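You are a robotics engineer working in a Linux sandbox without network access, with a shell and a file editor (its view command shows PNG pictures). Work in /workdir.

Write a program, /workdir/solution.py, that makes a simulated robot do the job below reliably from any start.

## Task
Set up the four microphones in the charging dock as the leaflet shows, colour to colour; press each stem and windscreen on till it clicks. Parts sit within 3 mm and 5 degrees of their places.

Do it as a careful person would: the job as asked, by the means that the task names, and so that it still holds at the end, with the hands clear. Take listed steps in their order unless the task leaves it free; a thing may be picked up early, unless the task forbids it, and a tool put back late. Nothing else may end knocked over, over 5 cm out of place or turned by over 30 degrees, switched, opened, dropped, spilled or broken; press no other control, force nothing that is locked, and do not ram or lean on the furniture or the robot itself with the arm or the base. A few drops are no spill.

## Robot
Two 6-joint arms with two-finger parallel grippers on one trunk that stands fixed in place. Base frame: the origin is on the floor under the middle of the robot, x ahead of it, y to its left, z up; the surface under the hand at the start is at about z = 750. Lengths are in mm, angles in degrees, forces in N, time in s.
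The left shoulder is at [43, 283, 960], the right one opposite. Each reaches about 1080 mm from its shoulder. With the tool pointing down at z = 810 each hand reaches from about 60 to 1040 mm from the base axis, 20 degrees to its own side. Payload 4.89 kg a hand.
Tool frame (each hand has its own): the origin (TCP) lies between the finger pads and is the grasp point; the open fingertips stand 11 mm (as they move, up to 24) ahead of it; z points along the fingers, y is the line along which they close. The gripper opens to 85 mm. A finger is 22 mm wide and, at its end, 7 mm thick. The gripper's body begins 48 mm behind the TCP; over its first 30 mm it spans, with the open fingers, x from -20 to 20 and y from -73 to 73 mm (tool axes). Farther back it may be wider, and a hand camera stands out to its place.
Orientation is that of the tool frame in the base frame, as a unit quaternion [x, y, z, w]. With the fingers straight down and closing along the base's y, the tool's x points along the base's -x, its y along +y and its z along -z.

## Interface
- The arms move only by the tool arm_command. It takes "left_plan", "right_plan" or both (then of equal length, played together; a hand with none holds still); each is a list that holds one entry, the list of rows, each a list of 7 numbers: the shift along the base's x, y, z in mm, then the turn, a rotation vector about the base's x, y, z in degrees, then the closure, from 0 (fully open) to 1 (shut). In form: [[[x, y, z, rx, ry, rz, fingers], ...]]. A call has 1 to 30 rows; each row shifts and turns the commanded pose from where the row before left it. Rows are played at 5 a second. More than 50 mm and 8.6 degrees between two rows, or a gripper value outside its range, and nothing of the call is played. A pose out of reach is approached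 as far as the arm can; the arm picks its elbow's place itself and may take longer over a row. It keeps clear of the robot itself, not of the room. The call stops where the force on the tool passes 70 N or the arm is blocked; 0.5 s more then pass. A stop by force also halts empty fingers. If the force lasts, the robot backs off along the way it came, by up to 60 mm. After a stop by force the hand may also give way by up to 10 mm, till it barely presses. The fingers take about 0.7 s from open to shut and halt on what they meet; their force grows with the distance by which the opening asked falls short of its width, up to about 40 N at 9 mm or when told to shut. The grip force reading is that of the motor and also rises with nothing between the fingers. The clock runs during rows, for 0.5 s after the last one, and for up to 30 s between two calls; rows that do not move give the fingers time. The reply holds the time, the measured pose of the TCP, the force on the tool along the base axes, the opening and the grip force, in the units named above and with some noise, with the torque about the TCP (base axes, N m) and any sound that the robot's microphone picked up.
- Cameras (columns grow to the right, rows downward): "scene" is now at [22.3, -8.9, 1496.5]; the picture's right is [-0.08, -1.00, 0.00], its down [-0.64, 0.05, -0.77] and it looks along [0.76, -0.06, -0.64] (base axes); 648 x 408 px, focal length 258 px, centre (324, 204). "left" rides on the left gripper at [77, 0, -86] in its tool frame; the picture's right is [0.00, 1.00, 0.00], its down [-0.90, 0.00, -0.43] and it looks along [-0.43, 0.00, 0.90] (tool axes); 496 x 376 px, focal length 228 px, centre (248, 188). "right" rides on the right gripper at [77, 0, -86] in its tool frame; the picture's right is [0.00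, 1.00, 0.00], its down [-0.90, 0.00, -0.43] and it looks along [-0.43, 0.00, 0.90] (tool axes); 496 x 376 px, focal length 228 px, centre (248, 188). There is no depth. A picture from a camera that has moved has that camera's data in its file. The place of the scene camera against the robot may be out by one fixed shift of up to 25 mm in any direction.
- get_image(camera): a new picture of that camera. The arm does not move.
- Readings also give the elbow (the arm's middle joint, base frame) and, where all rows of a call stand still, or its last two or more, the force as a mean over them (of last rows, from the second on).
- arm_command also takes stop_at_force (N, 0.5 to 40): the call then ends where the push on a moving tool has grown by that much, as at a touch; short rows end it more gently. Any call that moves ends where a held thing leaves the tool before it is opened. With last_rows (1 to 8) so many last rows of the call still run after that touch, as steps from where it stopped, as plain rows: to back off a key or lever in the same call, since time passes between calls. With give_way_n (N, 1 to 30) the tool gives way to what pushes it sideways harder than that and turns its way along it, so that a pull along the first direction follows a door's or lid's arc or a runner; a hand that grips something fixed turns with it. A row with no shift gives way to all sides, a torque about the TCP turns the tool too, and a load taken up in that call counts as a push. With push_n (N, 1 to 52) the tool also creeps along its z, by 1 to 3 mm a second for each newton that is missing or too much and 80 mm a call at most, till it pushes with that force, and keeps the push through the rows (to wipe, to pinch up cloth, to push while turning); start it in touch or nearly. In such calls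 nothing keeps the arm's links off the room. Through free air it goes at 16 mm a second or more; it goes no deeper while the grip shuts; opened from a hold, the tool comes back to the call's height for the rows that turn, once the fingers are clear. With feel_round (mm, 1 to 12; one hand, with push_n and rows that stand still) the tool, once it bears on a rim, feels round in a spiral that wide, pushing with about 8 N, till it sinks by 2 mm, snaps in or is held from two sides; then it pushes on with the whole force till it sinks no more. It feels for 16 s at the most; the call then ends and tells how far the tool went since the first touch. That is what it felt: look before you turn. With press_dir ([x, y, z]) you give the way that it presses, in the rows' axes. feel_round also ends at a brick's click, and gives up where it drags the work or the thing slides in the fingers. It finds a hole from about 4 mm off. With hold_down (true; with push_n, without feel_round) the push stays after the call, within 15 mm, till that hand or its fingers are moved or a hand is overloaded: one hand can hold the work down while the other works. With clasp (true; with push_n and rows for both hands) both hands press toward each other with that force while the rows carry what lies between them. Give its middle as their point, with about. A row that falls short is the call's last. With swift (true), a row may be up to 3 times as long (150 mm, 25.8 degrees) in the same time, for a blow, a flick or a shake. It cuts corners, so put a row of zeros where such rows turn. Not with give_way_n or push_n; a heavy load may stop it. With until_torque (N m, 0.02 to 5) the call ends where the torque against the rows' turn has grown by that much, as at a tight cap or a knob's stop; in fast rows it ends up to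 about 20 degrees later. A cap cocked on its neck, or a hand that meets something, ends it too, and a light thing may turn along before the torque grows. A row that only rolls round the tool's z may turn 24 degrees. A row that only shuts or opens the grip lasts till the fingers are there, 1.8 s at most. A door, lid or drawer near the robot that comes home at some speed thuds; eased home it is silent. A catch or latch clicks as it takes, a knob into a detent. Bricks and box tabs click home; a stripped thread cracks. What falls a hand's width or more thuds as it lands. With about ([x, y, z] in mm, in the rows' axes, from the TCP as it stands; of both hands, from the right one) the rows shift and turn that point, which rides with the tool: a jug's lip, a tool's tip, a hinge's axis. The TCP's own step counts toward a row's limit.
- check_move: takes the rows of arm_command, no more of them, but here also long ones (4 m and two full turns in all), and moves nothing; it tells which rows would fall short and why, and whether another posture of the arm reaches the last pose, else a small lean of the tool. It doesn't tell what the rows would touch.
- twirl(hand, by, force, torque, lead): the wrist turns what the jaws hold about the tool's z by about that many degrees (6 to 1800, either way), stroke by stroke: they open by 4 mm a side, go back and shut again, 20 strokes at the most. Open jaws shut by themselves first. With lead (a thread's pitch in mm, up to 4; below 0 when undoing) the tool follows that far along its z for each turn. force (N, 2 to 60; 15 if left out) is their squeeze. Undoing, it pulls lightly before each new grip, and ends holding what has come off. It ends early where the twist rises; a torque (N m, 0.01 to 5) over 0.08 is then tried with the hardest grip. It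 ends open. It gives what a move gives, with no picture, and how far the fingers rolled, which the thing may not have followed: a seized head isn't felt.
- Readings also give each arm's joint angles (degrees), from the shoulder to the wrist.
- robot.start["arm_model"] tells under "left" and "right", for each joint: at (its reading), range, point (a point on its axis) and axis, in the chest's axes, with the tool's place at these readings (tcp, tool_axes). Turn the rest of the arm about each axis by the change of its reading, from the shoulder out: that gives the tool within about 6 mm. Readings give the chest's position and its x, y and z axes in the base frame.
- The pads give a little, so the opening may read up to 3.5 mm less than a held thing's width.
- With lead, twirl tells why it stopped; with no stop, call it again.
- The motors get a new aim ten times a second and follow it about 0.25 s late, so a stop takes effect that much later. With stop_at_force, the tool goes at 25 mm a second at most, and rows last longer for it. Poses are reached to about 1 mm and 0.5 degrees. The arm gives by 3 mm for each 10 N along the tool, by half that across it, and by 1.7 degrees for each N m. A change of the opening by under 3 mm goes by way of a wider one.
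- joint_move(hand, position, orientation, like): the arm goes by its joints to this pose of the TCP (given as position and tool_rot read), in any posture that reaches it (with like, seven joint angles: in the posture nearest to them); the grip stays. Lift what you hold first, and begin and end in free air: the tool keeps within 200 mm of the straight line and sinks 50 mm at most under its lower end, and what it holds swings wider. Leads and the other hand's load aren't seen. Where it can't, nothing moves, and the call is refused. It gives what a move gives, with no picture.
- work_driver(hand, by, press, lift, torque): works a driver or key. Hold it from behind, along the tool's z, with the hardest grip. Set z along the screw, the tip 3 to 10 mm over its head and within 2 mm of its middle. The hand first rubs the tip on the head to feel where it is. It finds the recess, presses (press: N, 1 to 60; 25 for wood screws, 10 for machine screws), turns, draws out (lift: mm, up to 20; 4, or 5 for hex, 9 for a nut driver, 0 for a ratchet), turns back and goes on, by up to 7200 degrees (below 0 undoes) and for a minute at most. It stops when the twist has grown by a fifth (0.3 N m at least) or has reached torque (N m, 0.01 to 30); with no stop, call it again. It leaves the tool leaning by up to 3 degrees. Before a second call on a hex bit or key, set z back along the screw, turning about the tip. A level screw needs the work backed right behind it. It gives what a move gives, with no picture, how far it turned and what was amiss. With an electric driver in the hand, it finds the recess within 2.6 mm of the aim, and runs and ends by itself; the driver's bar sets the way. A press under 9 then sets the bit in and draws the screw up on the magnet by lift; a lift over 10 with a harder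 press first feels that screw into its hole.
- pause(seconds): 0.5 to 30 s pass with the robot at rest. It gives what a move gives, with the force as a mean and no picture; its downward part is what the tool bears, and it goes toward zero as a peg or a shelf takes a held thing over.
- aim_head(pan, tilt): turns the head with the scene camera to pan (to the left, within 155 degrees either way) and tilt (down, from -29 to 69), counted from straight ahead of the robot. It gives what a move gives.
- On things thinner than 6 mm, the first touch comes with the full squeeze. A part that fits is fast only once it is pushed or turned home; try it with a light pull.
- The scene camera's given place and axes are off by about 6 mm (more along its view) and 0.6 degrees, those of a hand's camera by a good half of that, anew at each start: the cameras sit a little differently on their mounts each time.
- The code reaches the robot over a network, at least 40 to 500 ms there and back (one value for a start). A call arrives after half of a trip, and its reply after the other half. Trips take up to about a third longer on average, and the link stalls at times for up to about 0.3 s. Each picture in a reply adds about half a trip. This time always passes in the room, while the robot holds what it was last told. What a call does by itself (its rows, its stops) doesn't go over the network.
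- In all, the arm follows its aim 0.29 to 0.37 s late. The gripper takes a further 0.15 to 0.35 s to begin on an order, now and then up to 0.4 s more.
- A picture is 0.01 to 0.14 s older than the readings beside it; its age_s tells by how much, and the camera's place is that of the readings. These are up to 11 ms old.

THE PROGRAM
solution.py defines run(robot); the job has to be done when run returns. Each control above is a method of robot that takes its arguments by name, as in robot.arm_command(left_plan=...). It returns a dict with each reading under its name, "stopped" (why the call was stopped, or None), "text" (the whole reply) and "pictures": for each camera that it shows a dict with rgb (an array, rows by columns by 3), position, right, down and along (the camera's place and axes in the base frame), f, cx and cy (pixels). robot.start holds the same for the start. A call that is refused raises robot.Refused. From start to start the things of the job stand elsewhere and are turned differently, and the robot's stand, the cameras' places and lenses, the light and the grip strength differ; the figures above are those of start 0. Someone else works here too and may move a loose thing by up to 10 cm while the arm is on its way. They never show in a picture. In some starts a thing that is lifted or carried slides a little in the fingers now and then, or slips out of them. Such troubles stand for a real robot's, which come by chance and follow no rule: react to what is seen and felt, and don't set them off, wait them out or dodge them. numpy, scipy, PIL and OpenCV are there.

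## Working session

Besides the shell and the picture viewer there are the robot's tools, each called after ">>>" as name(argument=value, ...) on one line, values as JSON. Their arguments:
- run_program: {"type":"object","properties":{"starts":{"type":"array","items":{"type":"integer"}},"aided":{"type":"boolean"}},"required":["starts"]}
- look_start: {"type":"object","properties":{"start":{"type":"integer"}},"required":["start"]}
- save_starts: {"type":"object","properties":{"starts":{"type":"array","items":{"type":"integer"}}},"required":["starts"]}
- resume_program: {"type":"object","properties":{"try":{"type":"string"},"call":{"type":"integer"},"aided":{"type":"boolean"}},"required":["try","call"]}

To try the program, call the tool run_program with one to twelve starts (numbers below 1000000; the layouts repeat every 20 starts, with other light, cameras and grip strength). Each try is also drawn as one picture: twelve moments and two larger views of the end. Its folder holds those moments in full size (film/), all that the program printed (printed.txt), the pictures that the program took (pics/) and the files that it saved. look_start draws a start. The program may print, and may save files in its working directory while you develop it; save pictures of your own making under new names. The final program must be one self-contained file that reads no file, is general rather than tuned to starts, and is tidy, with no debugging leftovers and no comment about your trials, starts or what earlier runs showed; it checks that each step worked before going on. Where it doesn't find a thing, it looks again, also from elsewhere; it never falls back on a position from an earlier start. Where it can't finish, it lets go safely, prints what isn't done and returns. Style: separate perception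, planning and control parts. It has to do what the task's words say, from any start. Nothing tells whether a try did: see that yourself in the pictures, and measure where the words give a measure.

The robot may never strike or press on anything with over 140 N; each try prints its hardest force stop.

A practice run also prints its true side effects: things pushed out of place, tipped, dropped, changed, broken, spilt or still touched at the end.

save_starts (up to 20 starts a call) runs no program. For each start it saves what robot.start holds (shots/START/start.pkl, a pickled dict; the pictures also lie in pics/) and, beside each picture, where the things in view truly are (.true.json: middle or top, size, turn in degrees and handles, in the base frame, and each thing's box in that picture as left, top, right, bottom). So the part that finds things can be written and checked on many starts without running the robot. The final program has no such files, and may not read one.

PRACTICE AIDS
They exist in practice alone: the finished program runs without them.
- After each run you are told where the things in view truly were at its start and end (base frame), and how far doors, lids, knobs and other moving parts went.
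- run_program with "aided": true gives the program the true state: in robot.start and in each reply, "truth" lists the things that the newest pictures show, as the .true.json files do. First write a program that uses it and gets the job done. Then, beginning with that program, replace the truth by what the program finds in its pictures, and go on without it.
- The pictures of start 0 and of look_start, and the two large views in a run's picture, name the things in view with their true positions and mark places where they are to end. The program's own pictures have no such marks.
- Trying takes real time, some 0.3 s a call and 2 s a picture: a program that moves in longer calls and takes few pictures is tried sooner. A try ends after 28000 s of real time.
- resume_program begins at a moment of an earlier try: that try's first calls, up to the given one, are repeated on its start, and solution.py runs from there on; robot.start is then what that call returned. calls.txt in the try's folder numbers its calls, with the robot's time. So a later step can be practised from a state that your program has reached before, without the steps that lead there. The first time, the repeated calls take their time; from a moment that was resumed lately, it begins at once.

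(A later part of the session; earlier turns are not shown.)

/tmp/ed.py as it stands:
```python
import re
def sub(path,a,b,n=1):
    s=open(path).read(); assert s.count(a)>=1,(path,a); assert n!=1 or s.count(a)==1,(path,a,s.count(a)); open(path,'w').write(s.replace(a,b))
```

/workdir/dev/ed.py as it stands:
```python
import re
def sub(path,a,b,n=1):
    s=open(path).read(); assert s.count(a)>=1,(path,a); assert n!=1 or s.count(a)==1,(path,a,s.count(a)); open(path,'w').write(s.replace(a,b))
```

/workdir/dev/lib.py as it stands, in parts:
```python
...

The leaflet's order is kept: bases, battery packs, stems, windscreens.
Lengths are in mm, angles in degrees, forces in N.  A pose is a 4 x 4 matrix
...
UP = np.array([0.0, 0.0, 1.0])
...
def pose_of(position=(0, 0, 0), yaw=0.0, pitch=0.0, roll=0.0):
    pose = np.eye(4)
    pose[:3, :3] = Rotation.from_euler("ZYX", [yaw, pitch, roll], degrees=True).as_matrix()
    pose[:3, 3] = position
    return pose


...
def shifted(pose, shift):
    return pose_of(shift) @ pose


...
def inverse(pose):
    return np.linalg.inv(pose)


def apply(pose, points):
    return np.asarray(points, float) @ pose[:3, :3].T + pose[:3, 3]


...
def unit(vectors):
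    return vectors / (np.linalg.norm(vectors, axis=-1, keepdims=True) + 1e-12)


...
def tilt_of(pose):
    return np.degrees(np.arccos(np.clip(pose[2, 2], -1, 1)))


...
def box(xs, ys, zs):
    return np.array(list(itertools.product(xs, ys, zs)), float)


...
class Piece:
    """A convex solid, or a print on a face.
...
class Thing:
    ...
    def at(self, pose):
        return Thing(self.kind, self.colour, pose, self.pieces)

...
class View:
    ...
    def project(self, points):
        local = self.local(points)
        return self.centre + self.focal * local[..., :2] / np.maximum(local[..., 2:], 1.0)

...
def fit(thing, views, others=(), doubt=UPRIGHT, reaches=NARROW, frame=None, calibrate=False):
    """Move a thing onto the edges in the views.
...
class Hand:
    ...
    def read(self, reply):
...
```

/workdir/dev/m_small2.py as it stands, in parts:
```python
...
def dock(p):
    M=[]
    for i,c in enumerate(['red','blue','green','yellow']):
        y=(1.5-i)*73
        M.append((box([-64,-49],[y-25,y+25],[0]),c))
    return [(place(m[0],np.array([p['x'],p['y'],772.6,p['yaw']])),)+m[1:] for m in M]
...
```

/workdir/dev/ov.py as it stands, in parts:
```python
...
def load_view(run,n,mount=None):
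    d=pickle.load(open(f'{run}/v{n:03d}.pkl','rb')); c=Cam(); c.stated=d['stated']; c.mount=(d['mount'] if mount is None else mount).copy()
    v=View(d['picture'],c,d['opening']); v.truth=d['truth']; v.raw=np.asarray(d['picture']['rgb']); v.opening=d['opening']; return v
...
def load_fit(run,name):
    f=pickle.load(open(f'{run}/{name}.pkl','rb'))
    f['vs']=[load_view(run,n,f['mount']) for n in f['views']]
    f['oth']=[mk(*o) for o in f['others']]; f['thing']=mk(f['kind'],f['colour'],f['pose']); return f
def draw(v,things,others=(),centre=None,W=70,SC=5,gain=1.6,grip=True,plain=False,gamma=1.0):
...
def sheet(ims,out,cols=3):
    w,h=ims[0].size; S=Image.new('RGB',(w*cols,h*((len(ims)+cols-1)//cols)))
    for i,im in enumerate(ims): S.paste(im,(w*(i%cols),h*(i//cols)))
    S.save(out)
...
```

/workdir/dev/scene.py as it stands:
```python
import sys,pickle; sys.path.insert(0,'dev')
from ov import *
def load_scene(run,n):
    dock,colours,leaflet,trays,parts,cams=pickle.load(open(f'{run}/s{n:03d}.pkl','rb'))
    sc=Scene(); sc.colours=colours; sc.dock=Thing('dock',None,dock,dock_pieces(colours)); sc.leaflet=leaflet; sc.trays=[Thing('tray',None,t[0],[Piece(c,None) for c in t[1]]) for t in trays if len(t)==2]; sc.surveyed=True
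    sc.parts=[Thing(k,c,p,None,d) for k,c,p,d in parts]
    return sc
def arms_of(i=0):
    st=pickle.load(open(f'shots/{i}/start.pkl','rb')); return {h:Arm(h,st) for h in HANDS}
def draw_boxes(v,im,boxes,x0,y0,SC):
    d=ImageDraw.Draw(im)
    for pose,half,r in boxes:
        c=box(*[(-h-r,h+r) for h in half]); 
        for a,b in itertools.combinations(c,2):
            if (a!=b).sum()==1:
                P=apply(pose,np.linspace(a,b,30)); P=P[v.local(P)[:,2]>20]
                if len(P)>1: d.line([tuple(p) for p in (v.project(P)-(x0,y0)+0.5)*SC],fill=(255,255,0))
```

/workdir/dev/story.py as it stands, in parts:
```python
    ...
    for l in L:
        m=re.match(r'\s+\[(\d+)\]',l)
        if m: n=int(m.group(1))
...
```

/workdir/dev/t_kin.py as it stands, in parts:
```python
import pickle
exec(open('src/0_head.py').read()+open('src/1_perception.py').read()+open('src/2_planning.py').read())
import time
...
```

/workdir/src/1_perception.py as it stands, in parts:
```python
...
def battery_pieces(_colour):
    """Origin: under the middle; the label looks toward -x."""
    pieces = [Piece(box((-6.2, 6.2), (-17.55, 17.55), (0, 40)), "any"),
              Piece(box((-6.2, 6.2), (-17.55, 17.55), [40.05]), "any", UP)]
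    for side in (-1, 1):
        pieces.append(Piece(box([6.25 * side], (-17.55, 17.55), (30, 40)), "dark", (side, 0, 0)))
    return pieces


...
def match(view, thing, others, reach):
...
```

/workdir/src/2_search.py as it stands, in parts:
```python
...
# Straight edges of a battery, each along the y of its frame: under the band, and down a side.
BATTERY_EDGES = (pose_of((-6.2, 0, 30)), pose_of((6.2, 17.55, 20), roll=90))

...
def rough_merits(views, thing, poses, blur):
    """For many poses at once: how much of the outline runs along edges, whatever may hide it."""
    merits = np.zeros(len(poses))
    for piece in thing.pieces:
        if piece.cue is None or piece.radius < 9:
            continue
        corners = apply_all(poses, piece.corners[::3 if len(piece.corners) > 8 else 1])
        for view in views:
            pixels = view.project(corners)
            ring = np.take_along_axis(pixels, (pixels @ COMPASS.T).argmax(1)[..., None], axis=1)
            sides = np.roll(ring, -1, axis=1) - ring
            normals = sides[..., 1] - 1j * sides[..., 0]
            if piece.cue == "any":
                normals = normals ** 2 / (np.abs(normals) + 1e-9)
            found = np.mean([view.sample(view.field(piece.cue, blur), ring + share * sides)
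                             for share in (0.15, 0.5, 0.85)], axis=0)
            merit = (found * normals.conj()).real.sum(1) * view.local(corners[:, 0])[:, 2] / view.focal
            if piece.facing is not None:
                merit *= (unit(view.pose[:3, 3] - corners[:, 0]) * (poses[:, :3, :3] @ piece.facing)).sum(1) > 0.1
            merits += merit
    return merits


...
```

View /tmp/a.png

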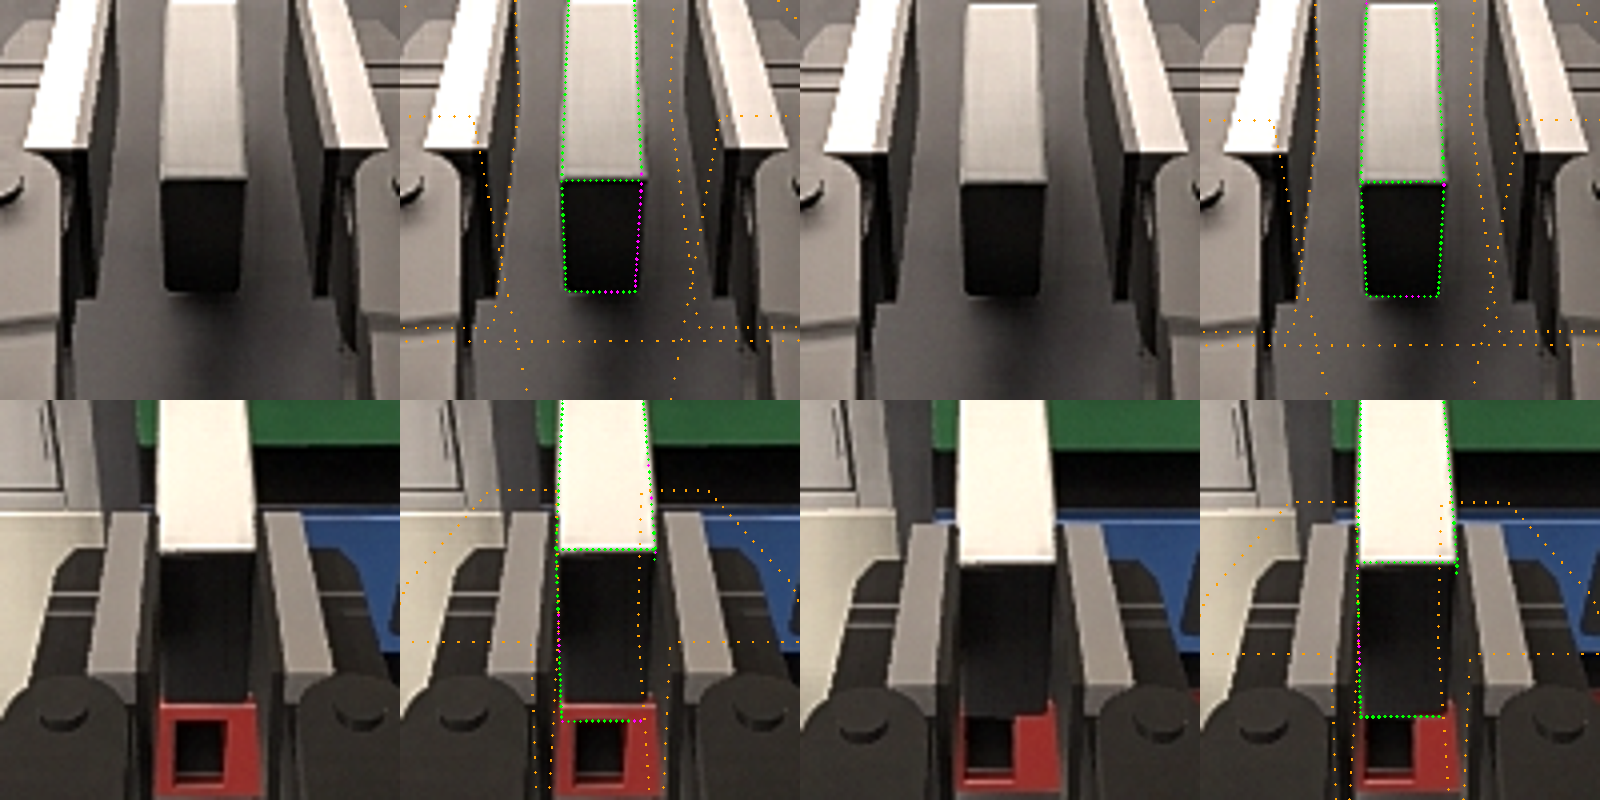

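```bash
cd /workdir && cat dev/m_bat.py | head -60; cat dev/t_search.py; cat dev/t_fits.py
```

```text
import sys; sys.path.insert(0,'dev')
from ov import *
from scipy.optimize import least_squares
run='runs/005_start0'
names=['f126_battery_yellow','f147_battery_green','f169_battery_blue','f186_battery_red','f118_battery_yellow','f135_battery_green','f161_battery_blue','f178_battery_red']
def edge(v,a,b,cue,reach=3):
    s=np.linspace(0.15,0.85,25)[:,None]; P=a*(1-s)+b*s; px=v.project(P); d=unit(px[-1]-px[0]); n=np.tile([d[1],-d[0]],(25,1))
    off,f=nearest_edges(v,px,n,cue,reach)
    # mm per px
    mm=v.local(P)[:,2].mean()/v.focal
    return np.median(off[f])*mm if f.sum()>8 else np.nan, n[0]
for n in names:
    f=load_fit(run,n); v=f['vs'][0]
    T=min([x for x in v.truth if 'battery' in x['name']],key=lambda x:np.linalg.norm(np.array(x['centre'])-f['start'][:3,3]))
    p=f['start'].copy(); p[:3,3]=np.array(T['centre'])-20*p[:3,2]
    A=lambda *x:apply(p,x)
    out={}
    for k,(a,b) in dict(far=((7,-18,40),(7,18,40)),neartop=((-7,-18,40),(-7,18,40)),band=((-7,-18,30),(-7,18,30)),bot=((-7,-18,0),(-7,18,0)),
                        l=((-7,18,10),(-7,18,28)),r=((-7,-18,10),(-7,-18,28)),lt=((-7,18,40),(7,18,40)),rt=((-7,-18,40),(7,-18,40))).items():
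        o,nn=edge(v,A(*a),A(*b),'any'); out[k]=round(float(o*(nn[1] if abs(nn[1])>0.7 else nn[0])),2)
    print(n,out, 'ray',unit(A(0,0,35)-v.pose[:3,3]).round(2))
import sys,time; sys.path.insert(0,'dev')
from ov import *
def truth_err(t,views):
    T=[x for v in views for x in v.truth or [] if t.kind in x['name']]
    if not T: return np.full(3,99.),0
    x=min(T,key=lambda x:np.linalg.norm(t.middle-x['centre'])); return (t.middle-x['centre']).round(1),x['tilt']
def survey_views(run):
    N=[int(f[-7:-4]) for f in sorted(glob.glob(run+'/v*.pkl'))]
    docks=sorted(glob.glob(run+'/f*_dock_*.pkl'))[:2]; D=[load_fit(run,os.path.basename(d)[:-4]) for d in docks]
    return [(d['thing'],[load_view(run,n) for n in N[N.index(d['views'][-1])+1:][:3] if n not in D[1]['views']]) for d in D]
if __name__=='__main__':
  for run in sys.argv[1:]:
    sc=Scene(); print(run); t0=time.time()
    for sc.dock,views in survey_views(run):
        D=load_fit(run,os.path.basename(sorted(glob.glob(run+'/f*_dock_*.pkl'))[0])[:-4])
        if sc.leaflet is None:
            sc.leaflet=find_leaflet(D['vs'],sc.dock); L=inverse(sc.dock.pose)@sc.leaflet; print('  leaflet',L[0,3].round(1),yaw_of(L).round(1),'first view',(inverse(sc.dock.pose)@find_leaflet(D['vs'][:1],sc.dock))[0,3].round())
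        for kind in ('base','stem','windscreen','battery'):
            out=[]
            for colour in COLOURS if kind!='battery' else [None]:
                if kind!='battery' and sc.part(kind,colour): continue
                F=search(kind,colour,views,[sc.dock]+sc.parts,sc.table,sc.on_table)
                for t in F[:1 if colour else 9]:
                    e,tt=truth_err(t,views)
                    out.append(f"{(colour or '')[:1]} s{t.merit[0]:.2f} n{t.merit[1]} e{np.linalg.norm(e[:2]):.1f},{e[2]:.1f}"+(f" t{tilt_of(t.pose):.0f}" if tilt_of(t.pose)>1 else '')+(f" BAD{t.middle.round()}" if np.abs(e).max()>4 else ''))
                sc.parts+=F[:1 if colour else 4]
            if out: print('    ',kind[:4],' | '.join(out))
    print('  found',len(sc.parts),'t',round(time.time()-t0))
"""re-run saved fits; support per category"""
import sys; sys.path.insert(0,'dev')
from ov import *
from collections import defaultdict
R=defaultdict(list)
for run in sys.argv[1:]:
    for f in sorted(glob.glob(run+'/f*_stem_*.pkl')+glob.glob(run+'/f*_windscreen_*.pkl')):
        name=os.path.basename(f)[:-4]; d=load_fit(run,name); t=mk(d['kind'],d['colour'],d['start'])
        r=fit(t,d['vs'],d['oth'],**d['kw']); cat=d['kind']+str(d['kw']['doubt'][:3])
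        T=[x for x in d['vs'][-1].truth if d['kind'] in x['name']]; c=t.at(r.pose).middle
        e=min((c-x['centre'] for x in T),key=np.linalg.norm) if T else np.full(3,np.nan)
        e0=min((t.at(d['pose']).middle-x['centre'] for x in T),key=np.linalg.norm) if T else np.full(3,np.nan)
        gone=fit(t.at(shifted(t.pose,(0,33,0))),d['vs'],d['oth'],**d['kw'])
        R[cat].append((r.support,r.count,*e,*e0,gone.support))
for k,v in R.items():
    v=np.array(v); v=v[np.abs(v[:,2:5]).max(1)<6]
    print(k,len(v),'sup',np.percentile(v[:,0],[0,10,50]).round(2),'n',v[:,1].min(),'rms',np.sqrt((v[:,2:5]**2).mean(0)).round(2),'old',np.sqrt((v[:,5:8]**2).mean(0)).round(2),'gone',v[:,8].max().round(2))
```

```bash
cd /workdir && export OMP_NUM_THREADS=1 OPENBLAS_NUM_THREADS=1 && ls runs/011_start1[345]/f*battery* | wc -l; grep -h "== install battery" runs/01[01]_*/printed.txt | awk '{print $6,$7,$9}' | sort | uniq -c | sort -rn | head -30; P=1 W=70 SC=4 C=3 G=1.3 python3 - <<'E'
import sys; sys.path.insert(0,'dev')
from ov import *
import glob
fs=sorted(glob.glob('runs/010_start3/f*battery*.pkl'))[:3]+sorted(glob.glob('runs/011_start16/f370*battery*.pkl'))[:1]
ims=[]
for p in fs:
    run,n=p.rsplit('/',1); f=load_fit(run,n[:-4]); ims.append(draw(f['vs'][-1],[f['thing']],f['oth'],W=75,SC=5,plain=True,gain=1.2,gamma=0.7))
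sheet(ims,'/tmp/a.png',2)
E
```

```text
44
     15 h34 w36 -5
     13 h34 w36 0
     11 h34 w36 -15
      3 h34 w36 5
      3 h34 w36 -10
      2 h34 w14 15
      1 h34 w36 -45
      1 h34 w36 -20
      1 h34 w14 45
      1 h34 w14 0
```

View /tmp/a.png

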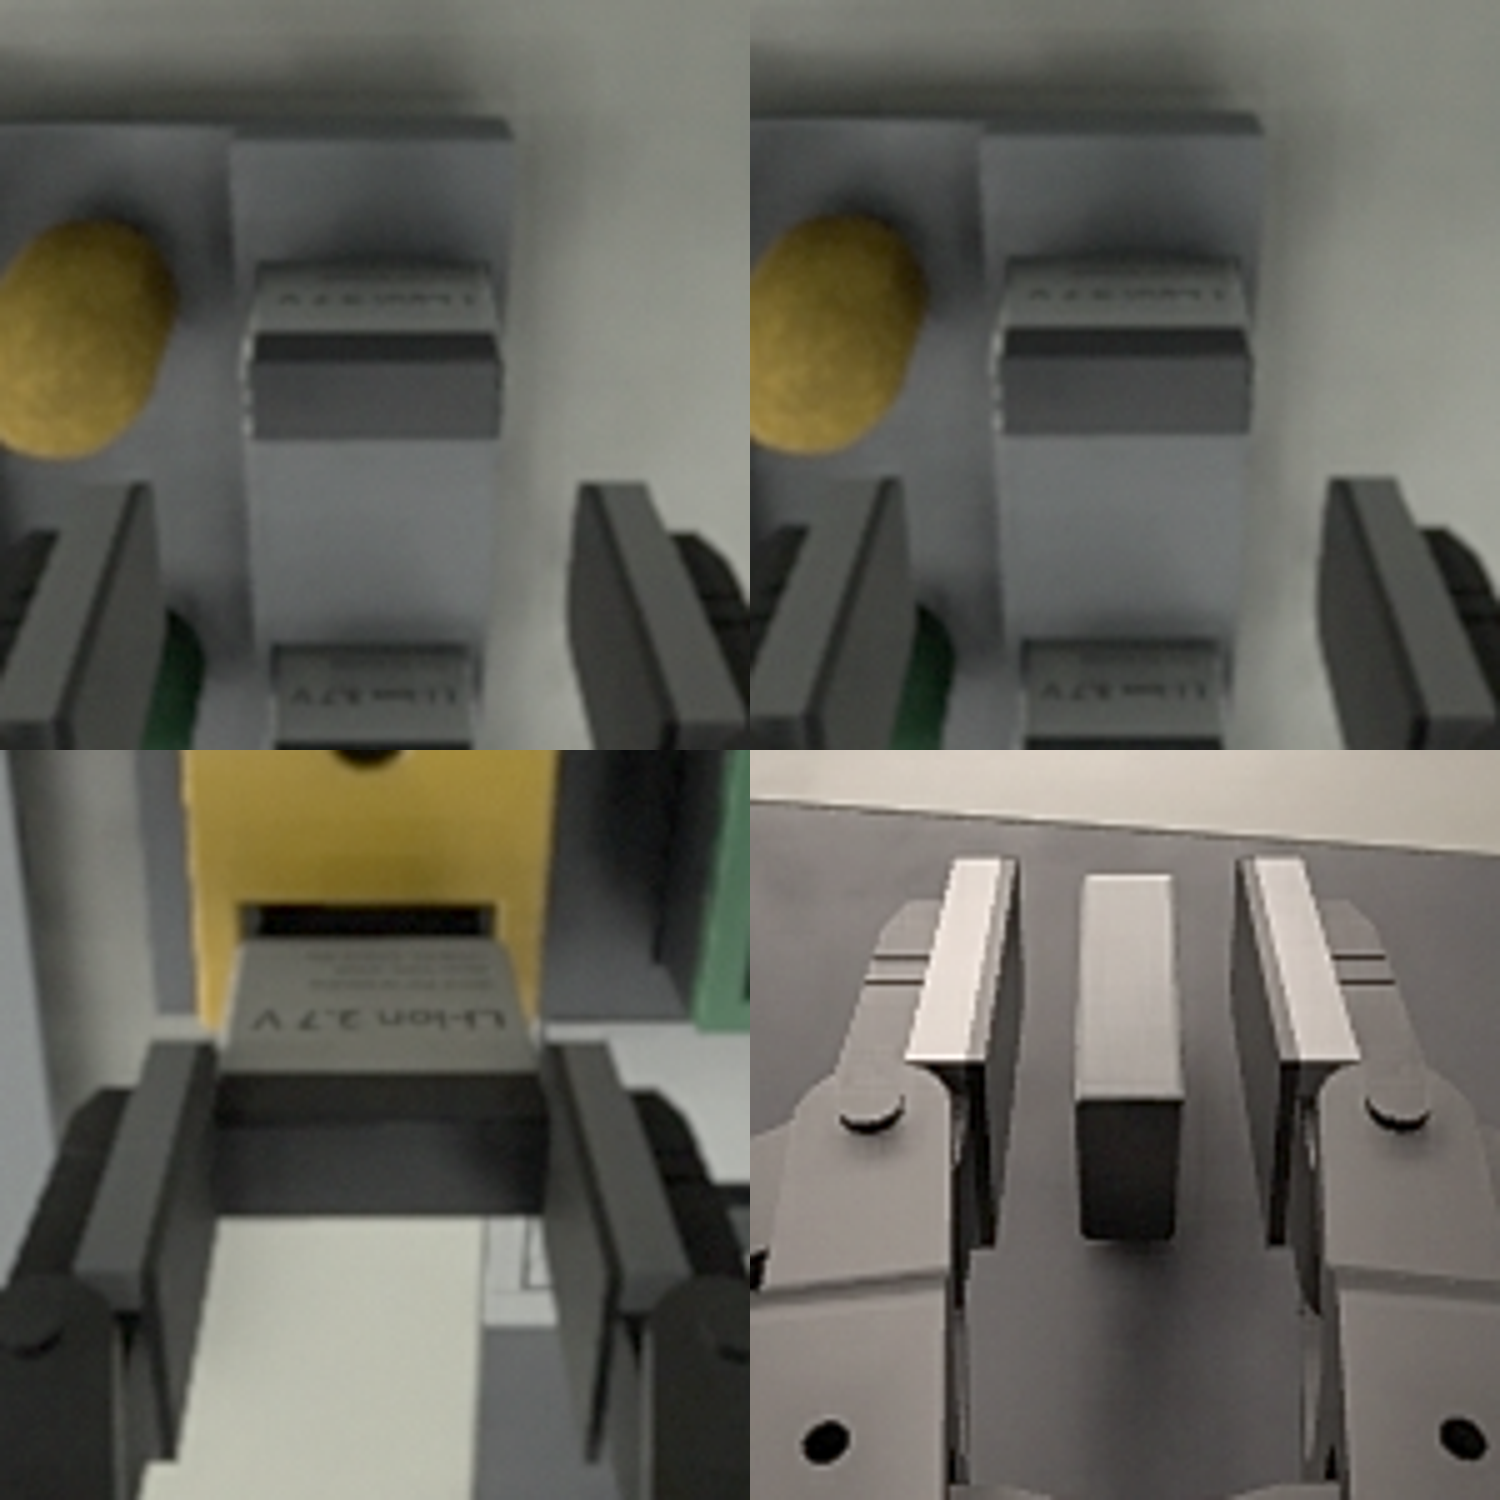

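```bash
cd /workdir && export OMP_NUM_THREADS=1 OPENBLAS_NUM_THREADS=1 && cat > dev/m_bat2.py <<'E'
import sys; sys.path.insert(0,'dev')
from ov import *
def pieces(a,b,c,a2,b2,a3,b3,z3,z0=30):
    solid=np.vstack([box((-a,a),(c-b,b-c),(c,40-c)),box((c-a,a-c),(-b,b),(c,40-c)),box((c-a,a-c),(c-b,b-c),(0,40))])
    P=[Piece(solid,"any"),Piece(box((-a2,a2),(-b2,b2),[40.05]),"any",UP)]
    for s in(-1,1): P.append(Piece(box([a3*s],(-b3,b3),(z0,z3)),"dark",(s,0,0)))
    return P
D=[]
for p in sorted(glob.glob('runs/011_*/f*battery*.pkl')+glob.glob('runs/010_start[358]/f*battery*.pkl')):
    if p.endswith('_w.pkl'): continue
    run,n=p.rsplit('/',1); f=load_fit(run,n[:-4]); v=f['vs'][-1]
    T=[x for x in v.truth if 'battery' in x['name']]
    if not T: continue
    x=min(T,key=lambda x:np.linalg.norm(f['thing'].middle-x['centre'])); e=f['thing'].middle-x['centre']
    if np.linalg.norm(e)>10 or abs(tilt_of(f['pose'])-x['tilt'])>5: continue
    side=abs(f['pose'][:3,0]@v.tool[:3,1])>0.7
    D.append((v,shifted(f['pose'],-e),f['oth'],side,p))
print(len(D),sum(d[3] for d in D))
def score(par,free=False):
    P=pieces(*par); R=[]
    for v,pose,oth,side,p in D:
        t=Thing('battery',None,pose,P)
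        r=fit(t,[v],oth,(3,3,3,1,1,1) if free else (0.3,0.3,0.3,1,1,1),(2.5,2,2),pose_of(t.middle))
        ray=unit(t.middle-v.pose[:3,3]); e=t.at(r.pose).middle-t.middle
        R.append((side,r.support,e@ray,np.linalg.norm(e)))
    R=np.array(R); return [R[R[:,0]==s,1:].mean(0).round(3) for s in(0,1)]
for par in [(6.2,17.55,0.01,6.2,17.55,6.25,17.55,40),(7,18,1,6.5,17.5,7.05,17.5,39.5),(7,18,1.5,6.3,17.5,7.05,17.5,39.5),(7,18,2,6.3,17.5,7.05,17.5,39.5),(6.8,17.8,1,6.3,17.5,6.85,17.5,39.5),(6.8,17.8,1.5,6.3,17.5,6.85,17.5,39.5),(6.6,17.7,0.7,6.3,17.5,6.65,17.5,39.8),(6.6,17.6,0.01,6.6,17.6,6.65,17.6,40)]:
    print(par,score(par),score(par,True))
E
python3 dev/m_bat2.py
```

```text
124 24
(6.2, 17.55, 0.01, 6.2, 17.55, 6.25, 17.55, 40) [array([0.843, 0.104, 0.75 ]), array([ 0.723, -0.019,  0.438])] [array([0.881, 1.054, 1.855]), array([ 0.777, -1.269,  2.192])]
(7, 18, 1, 6.5, 17.5, 7.05, 17.5, 39.5) [array([0.662, 0.208, 0.679]), array([0.868, 0.037, 0.49 ])] [array([0.794, 3.453, 3.754]), array([0.885, 0.334, 1.33 ])]
(7, 18, 1.5, 6.3, 17.5, 7.05, 17.5, 39.5) [array([0.681, 0.103, 0.705]), array([ 0.79 , -0.027,  0.446])] [array([0.781, 2.396, 2.902]), array([ 0.816, -0.619,  1.195])]
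(7, 18, 2, 6.3, 17.5, 7.05, 17.5, 39.5) [array([0.644, 0.063, 0.686]), array([ 0.743, -0.061,  0.406])] [array([0.724, 1.679, 2.409]), array([ 0.788, -1.408,  1.625])]
(6.8, 17.8, 1, 6.3, 17.5, 6.85, 17.5, 39.5) [array([0.733, 0.146, 0.726]), array([ 0.867, -0.053,  0.472])] [array([0.815, 2.279, 2.722]), array([ 0.88 , -0.76 ,  1.302])]
(6.8, 17.8, 1.5, 6.3, 17.5, 6.85, 17.5, 39.5) [array([0.726, 0.071, 0.716]), array([ 0.815, -0.097,  0.446])] [array([0.786, 1.372, 2.157]), array([ 0.855, -1.633,  1.836])]
(6.6, 17.7, 0.7, 6.3, 17.5, 6.65, 17.5, 39.8) [array([0.82 , 0.143, 0.737]), array([ 0.871, -0.064,  0.472])] [array([0.868, 1.79 , 2.352]), array([ 0.896, -0.9  ,  1.324])]
(6.6, 17.6, 0.01, 6.6, 17.6, 6.65, 17.6, 40) [array([0.755, 0.244, 0.68 ]), array([0.851, 0.012, 0.481])] [array([0.862, 3.301, 3.617]), array([0.88 , 0.222, 1.336])]
```

```bash
cd /workdir && export OMP_NUM_THREADS=1 OPENBLAS_NUM_THREADS=1 && cat > /tmp/z.py <<'E'
import sys; sys.path.insert(0,'dev')
from scene import *
import glob
L=[]
for p in sorted(glob.glob('runs/011_*/f*battery*.pkl')):
    if p.endswith('_w.pkl'): continue
    run,n=p.rsplit('/',1); f=load_fit(run,n[:-4]); v=f['vs'][-1]
    T=[x for x in v.truth if 'battery' in x['name']]
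    if not T: continue
    x=min(T,key=lambda x:np.linalg.norm(f['thing'].middle-x['centre'])); e=f['thing'].middle-x['centre']
    ray=unit(f['thing'].middle-v.pose[:3,3])@f['pose'][:3,:3]
    L.append((p,ray.round(2),e.round(1),round(np.linalg.norm(f['thing'].middle-v.pose[:3,3]))))
seen=[]
for l in L:
    if all(np.linalg.norm(np.abs(l[1])-np.abs(s[1]))>0.15 for s in seen): seen.append(l); print(l)
ims=[]
for p,ray,e,d in seen[:6]:
    run,n=p.rsplit('/',1); f=load_fit(run,n[:-4]); v=f['vs'][-1]; W=50;SC=6
    t=f['thing'].at(shifted(f['pose'],-e)); c=v.project(t.middle)
    im=draw(v,[t],W=W,SC=SC,plain=True,gain=1.2,gamma=0.6,centre=c); x0,y0=np.clip(np.round(c-W),0,v.size-2*W).astype(int)
    dr=ImageDraw.Draw(im)
    for q in apply(t.pose,box((-7,7),(-18,18),(0,30,40))):
        x,y=(v.project(q)-(x0,y0)+0.5)*SC; dr.ellipse([x-2,y-2,x+2,y+2],fill=(255,0,0))
    ims.append(im)
sheet(ims,'/tmp/a.png',3)
E
python3 /tmp/z.py
```

```text
('runs/011_start13/f133_battery_None.pkl', array([ 0.43,  0.  , -0.9 ]), array([-0.9, -0.4,  0.6]), 176)
('runs/011_start13/f161_battery_None.pkl', array([-0.98,  0.  , -0.2 ]), array([-1. , -0.4, -1. ]), 177)
('runs/011_start13/f198_battery_None.pkl', array([-0.89,  0.04, -0.44]), array([ 0.2, -0.1,  0.4]), 148)
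('runs/011_start13/f231_battery_None.pkl', array([ 0.6,  0. , -0.8]), array([ 0.4, -0.5, -0.1]), 166)
('runs/011_start13/f237_battery_None.pkl', array([ 0.74, -0.  , -0.68]), array([ 1. , -0.4, -0.1]), 136)
('runs/011_start13/f331_battery_None.pkl', array([ 0.28,  0.  , -0.96]), array([ 69.7, 238.8, -16.2]), 167)
('runs/011_start16/f340_battery_None.pkl', array([ 0.  , -0.98, -0.22]), array([-0.3,  1. ,  0.6]), 174)
('runs/011_start16/f370_battery_None.pkl', array([ 0.  , -0.81, -0.58]), array([-0.6,  0.4,  0.3]), 173)
('runs/011_start16/f377_battery_None.pkl', array([ 0.01, -0.69, -0.73]), array([-0.2, -3.5,  4.5]), 141)
```

View /tmp/a.png

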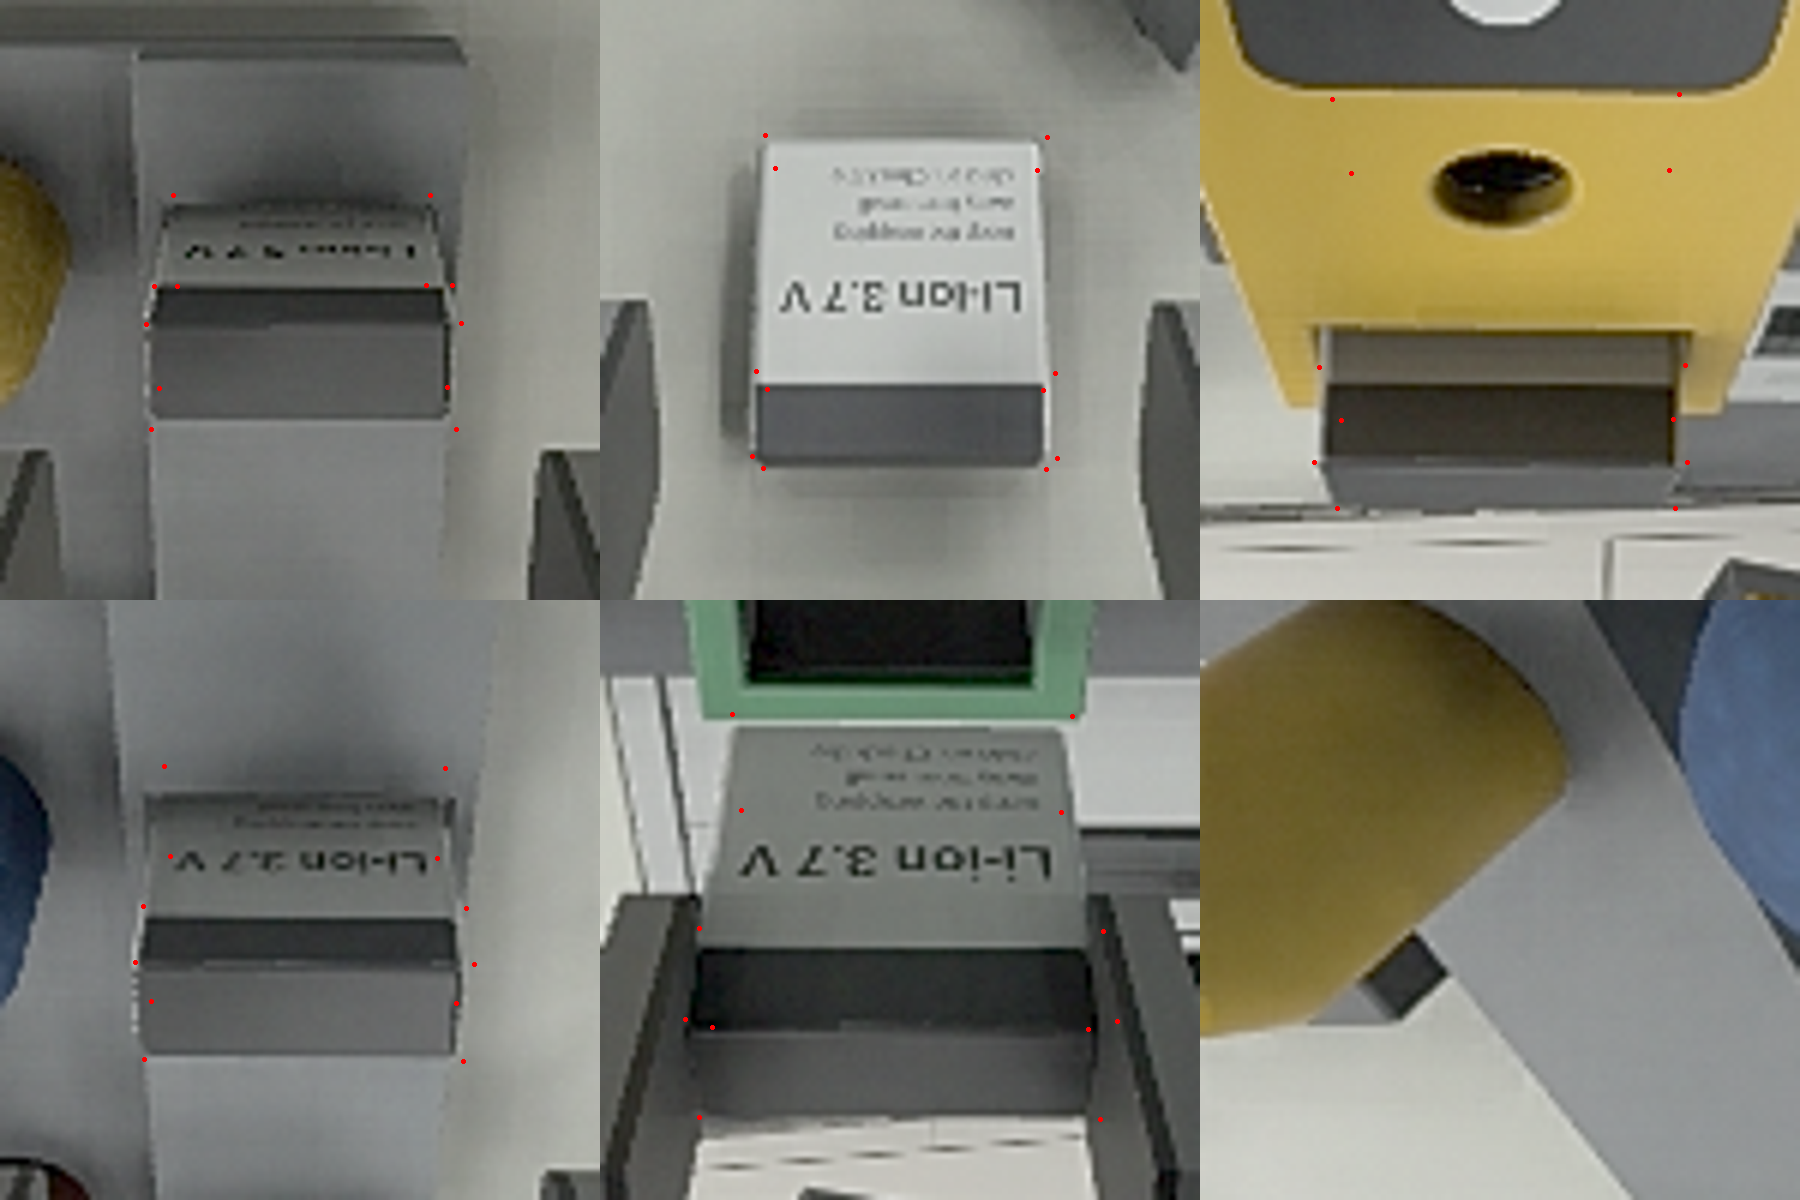

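```bash
cd /workdir && export OMP_NUM_THREADS=1 OPENBLAS_NUM_THREADS=1 && python3 - <<'E'
s=open('dev/m_bat2.py').read()
i=s.index('def pieces'); j=s.index('D=[]'); k=s.index('for par in')
s=s[:i]+'''def pieces(a,b,c,a2,b2,a3,b3,z3,z0=30):
    solid=np.vstack([box((-a,a),(-b,b),(c,40-c)),box((-a2,a2),(-b2,b2),(0,40))])
    P=[Piece(solid,"any"),Piece(box((-a2,a2),(-b2,b2),[40.05]),"any",UP)]
    for s in(-1,1): P.append(Piece(box([a3*s],(-b3,b3),(z0,z3)),"dark",(s,0,0)))
    return P
'''+s[j:k]+'''for par in [(6.2,17.5,1,6.2,17.55,6.25,17.55,40),(6.9,16.8,1.5,6.2,17.55,6.95,17.3,39),(6.9,17.3,1.5,6.2,17.55,6.95,17.3,39),(6.8,17.3,1.3,6.2,17.55,6.85,17.3,39,29.5),(6.8,17.3,1.3,6.2,17.55,6.85,17.3,38.7,29),(6.8,17.4,1.3,6.2,17.4,6.85,17.4,38.7,29.3),(6.9,17.4,1.3,6.1,17.4,6.95,17.4,38.7,29),(6.9,17.4,1.5,6.0,17.4,6.95,17.4,38.5,28.7)]:
    print(par,score(par),score(par,True))
'''
open('dev/m_bat2.py','w').write(s)
E
python3 dev/m_bat2.py
```

```text
124 24
(6.2, 17.5, 1, 6.2, 17.55, 6.25, 17.55, 40) [array([0.843, 0.107, 0.756]), array([ 0.717, -0.018,  0.439])] [array([0.881, 1.071, 1.863]), array([ 0.778, -1.252,  2.185])]
(6.9, 16.8, 1.5, 6.2, 17.55, 6.95, 17.3, 39) [array([0.689, 0.143, 0.752]), array([0.802, 0.041, 0.462])] [array([0.754, 1.792, 2.4  ]), array([0.863, 0.708, 1.408])]
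(6.9, 17.3, 1.5, 6.2, 17.55, 6.95, 17.3, 39) [array([0.689, 0.143, 0.751]), array([0.798, 0.055, 0.458])] [array([0.755, 1.791, 2.399]), array([0.862, 0.796, 1.455])]
(6.8, 17.3, 1.3, 6.2, 17.55, 6.85, 17.3, 39, 29.5) [array([0.672, 0.128, 0.747]), array([0.825, 0.027, 0.457])] [array([0.724, 1.617, 2.327]), array([0.872, 0.556, 1.342])]
(6.8, 17.3, 1.3, 6.2, 17.55, 6.85, 17.3, 38.7, 29) [array([0.657, 0.098, 0.746]), array([0.825, 0.027, 0.457])] [array([0.701, 1.374, 2.209]), array([0.872, 0.556, 1.342])]
(6.8, 17.4, 1.3, 6.2, 17.4, 6.85, 17.4, 38.7, 29.3) [array([0.665, 0.083, 0.75 ]), array([0.845, 0.003, 0.456])] [array([0.701, 1.174, 2.05 ]), array([0.864, 0.116, 1.268])]
(6.9, 17.4, 1.3, 6.1, 17.4, 6.95, 17.4, 38.7, 29) [array([0.653, 0.018, 0.75 ]), array([0.796, 0.029, 0.444])] [array([0.689, 0.723, 1.897]), array([0.823, 0.391, 1.288])]
(6.9, 17.4, 1.5, 6.0, 17.4, 6.95, 17.4, 38.5, 28.7) [array([ 0.641, -0.032,  0.771]), array([0.781, 0.026, 0.436])] [array([0.671, 0.29 , 1.925]), array([0.798, 0.36 , 1.292])]
```

```bash
cd /workdir && export OMP_NUM_THREADS=1 OPENBLAS_NUM_THREADS=1 && python3 - <<'E'
s=open('dev/m_bat2.py').read()
k=s.index('for par in')
s=s[:k]+'''for par in [(6.8,17.4,1.3,6.2,17.55,6.25,17.55,40),(6.8,17.0,2,6.2,17.55,6.25,17.55,40),(6.7,17.4,2,6.2,17.55,6.25,17.55,40),(6.8,17.55,2,6.3,17.55,6.35,17.55,40),(6.8,17.4,2,6.3,17.4,6.35,17.4,40),(6.8,17.4,2,6.2,17.4,6.25,17.4,40),(6.8,17.3,2,6.4,17.3,6.45,17.3,40)]:
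    print(par,score(par),score(par,True))
'''
open('dev/m_bat2.py','w').write(s)
E
python3 dev/m_bat2.py
```

```text
124 24
(6.8, 17.4, 1.3, 6.2, 17.55, 6.25, 17.55, 40) [array([0.843, 0.108, 0.757]), array([0.824, 0.027, 0.458])] [array([0.88 , 1.073, 1.864]), array([0.872, 0.566, 1.352])]
(6.8, 17.0, 2, 6.2, 17.55, 6.25, 17.55, 40) [array([0.843, 0.107, 0.756]), array([0.827, 0.018, 0.462])] [array([0.881, 1.071, 1.863]), array([0.874, 0.417, 1.268])]
(6.7, 17.4, 2, 6.2, 17.55, 6.25, 17.55, 40) [array([0.843, 0.107, 0.756]), array([0.831, 0.005, 0.463])] [array([0.881, 1.071, 1.864]), array([0.871, 0.132, 1.156])]
(6.8, 17.55, 2, 6.3, 17.55, 6.35, 17.55, 40) [array([0.833, 0.173, 0.741]), array([0.846, 0.031, 0.467])] [array([0.878, 1.746, 2.296]), array([0.885, 0.574, 1.38 ])]
(6.8, 17.4, 2, 6.3, 17.4, 6.35, 17.4, 40) [array([0.84 , 0.136, 0.751]), array([0.865, 0.002, 0.47 ])] [array([0.875, 1.154, 1.886]), array([0.885, 0.085, 1.299])]
(6.8, 17.4, 2, 6.2, 17.4, 6.25, 17.4, 40) [array([0.849, 0.073, 0.759]), array([ 0.849, -0.001,  0.466])] [array([0.876, 0.637, 1.629]), array([0.87 , 0.052, 1.265])]
(6.8, 17.3, 2, 6.4, 17.3, 6.45, 17.3, 40) [array([0.832, 0.145, 0.732]), array([ 0.884, -0.012,  0.481])] [array([0.858, 1.285, 2.025]), array([ 0.893, -0.177,  1.322])]
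```

```bash
cd /workdir && export OMP_NUM_THREADS=1 OPENBLAS_NUM_THREADS=1 && python3 - <<'E'
import sys; sys.path.insert(0,'dev')
from ed import sub
sub('src/1_perception.py','''    pieces = [Piece(box((-6.2, 6.2), (-17.55, 17.55), (0, 40)), "any"),
              Piece(box((-6.2, 6.2), (-17.55, 17.55), [40.05]), "any", UP)]
    for side in (-1, 1):
        pieces.append(Piece(box([6.25 * side], (-17.55, 17.55), (30, 40)), "dark", (side, 0, 0)))
''','''    across = (-17.4, 17.4)
    body = np.vstack([box((-6.2, 6.2), across, (0, 40)), box((-6.8, 6.8), across, (2, 38))])
    pieces = [Piece(body, "any"), Piece(box((-6.2, 6.2), across, [40.05]), "any", UP)]
    for side in (-1, 1):
        pieces.append(Piece(box([6.25 * side], across, (30, 40)), "dark", (side, 0, 0)))
''')
sub('src/2_search.py','piece.corners[::3 if len(piece.corners) > 8 else 1]','piece.corners[::3 if len(piece.corners) > 16 else 1]')
sub('src/2_search.py','pose_of((6.2, 17.55, 20), roll=90)','pose_of((6.2, 17.4, 20), roll=90)')
E
./build.sh
cat > dev/sweeps.py <<'E'
"""the sweeps of earlier runs, with the true parts in odd places"""
import sys,re; sys.path.insert(0,'dev')
from scene import *
NAME={'base':'microphone base','battery':'battery pack','stem':'gooseneck stem','windscreen':'foam windscreen'}
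def sweeps(run):
    n=0; cur=None; out=[]; N=sorted(int(os.path.basename(f)[1:-4]) for f in glob.glob(run+'/v*.pkl')); surveyed=False
    for l in open(run+'/printed.txt'):
        m=re.match(r'\s+\[(\d+)\]',l)
        if m: n=int(m.group(1))
        if l.startswith('==') or l.startswith('cpu'):
            if cur: cur['views']=[k for k in N if cur['n']<k<=n+1][:4]; out.append(cur); cur=None
            if l.startswith('== install'): surveyed=True
            if l.startswith('== sweep'):
                last=max([k for k in N if k<=n+1],default=0)
                cur=dict(run=run,n=max(n,last),target=np.array(l[l.index('[')+1:l.index(']')].split(),float),surveyed=surveyed)
    return [s for s in out if len(s['views'])>=2]
def load(s):
    run=s['run']; k=max(int(os.path.basename(f)[1:-4]) for f in glob.glob(run+'/s*.pkl') if int(os.path.basename(f)[1:-4])<=s['n'])
    sc=load_scene(run,k); views=[load_view(run,n) for n in s['views']]
    T={}
    for v in views:
        for t in v.truth or []: T[t['name'],tuple(np.round(t['centre']))]=t
    return sc,views,list(T.values())
def odd(t,first):
    if any(f['name']==t['name'] and np.linalg.norm(np.subtract(f['centre'],t['centre']))<4 and t['tilt']<8 for f in first): return False
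    z={'microphone base':779,'battery pack':790,'gooseneck stem':871,'foam windscreen':953}[t['name']]
    return True
E
cat > /tmp/l.py <<'E'
import sys; sys.path.insert(0,'dev')
from sweeps import *
import pickle
ALL=[]
for run in sorted(glob.glob('runs/011_*')+glob.glob('runs/010_*')):
    S=sweeps(run); first=[]
    for s in S:
        sc,views,T=load(s)
        if not s['surveyed']: first+=T; continue
        O=[]
        for t in T:
            if t['name'] not in NAME.values() or not odd(t,first): continue
            kind=[k for k in NAME if NAME[k]==t['name']][0]; c=np.array(t['centre']); d=apply(inverse(sc.dock.pose),c)
            seat={'base':(0,7),'battery':(30,18),'stem':(-3,99),'windscreen':(-3,181)}[kind]
            if abs(d[0]-seat[0])<4 and abs(d[2]-seat[1])<3 and t['tilt']<5: continue
            if np.linalg.norm(c[:2]-s['target'][:2])<260: O.append((kind,c,t['tilt']))
        s['odd']=O; s['truth']=T; ALL.append(s)
    print(run,len(S),sum(len(s.get('odd',[])) for s in S),{(k,tuple(c.astype(int).tolist()),t) for s in S for k,c,t in s.get('odd',[]) if k=='battery'})
pickle.dump(ALL,open('/tmp/sweeps.pkl','wb'))
E
cp /tmp/l.py dev/mk_sweeps.py; python3 dev/mk_sweeps.py
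```

```text
runs/010_start11 7 2 set()
runs/010_start12 3 0 set()
runs/010_start3 3 0 set()
runs/010_start5 4 0 set()
runs/010_start8 4 0 set()
runs/010_start9 6 3 set()
runs/011_start13 34 21 {('battery', (876, 136, 790), 0), ('battery', (597, 86, 757), 90), ('battery', (923, -207, 757), 90)}
runs/011_start14 40 51 {('battery', (593, 38, 757), 90)}
runs/011_start15 24 33 {('battery', (671, -64, 770), 180), ('battery', (674, -65, 770), 180), ('battery', (674, -66, 770), 180)}
runs/011_start16 57 75 {('battery', (572, -105, 768), 90), ('battery', (821, 101, 806), 0), ('battery', (825, -139, 814), 90), ('battery', (830, -157, 811), 52), ('battery', (820, 107, 806), 0), ('battery', (828, -156, 810), 46), ('battery', (821, 106, 806), 0), ('battery', (820, 109, 806), 0), ('battery', (821, 109, 806), 0), ('battery', (820, 97, 806), 0), ('battery', (821, 103, 806), 0), ('battery', (572, -104, 768), 90)}
```

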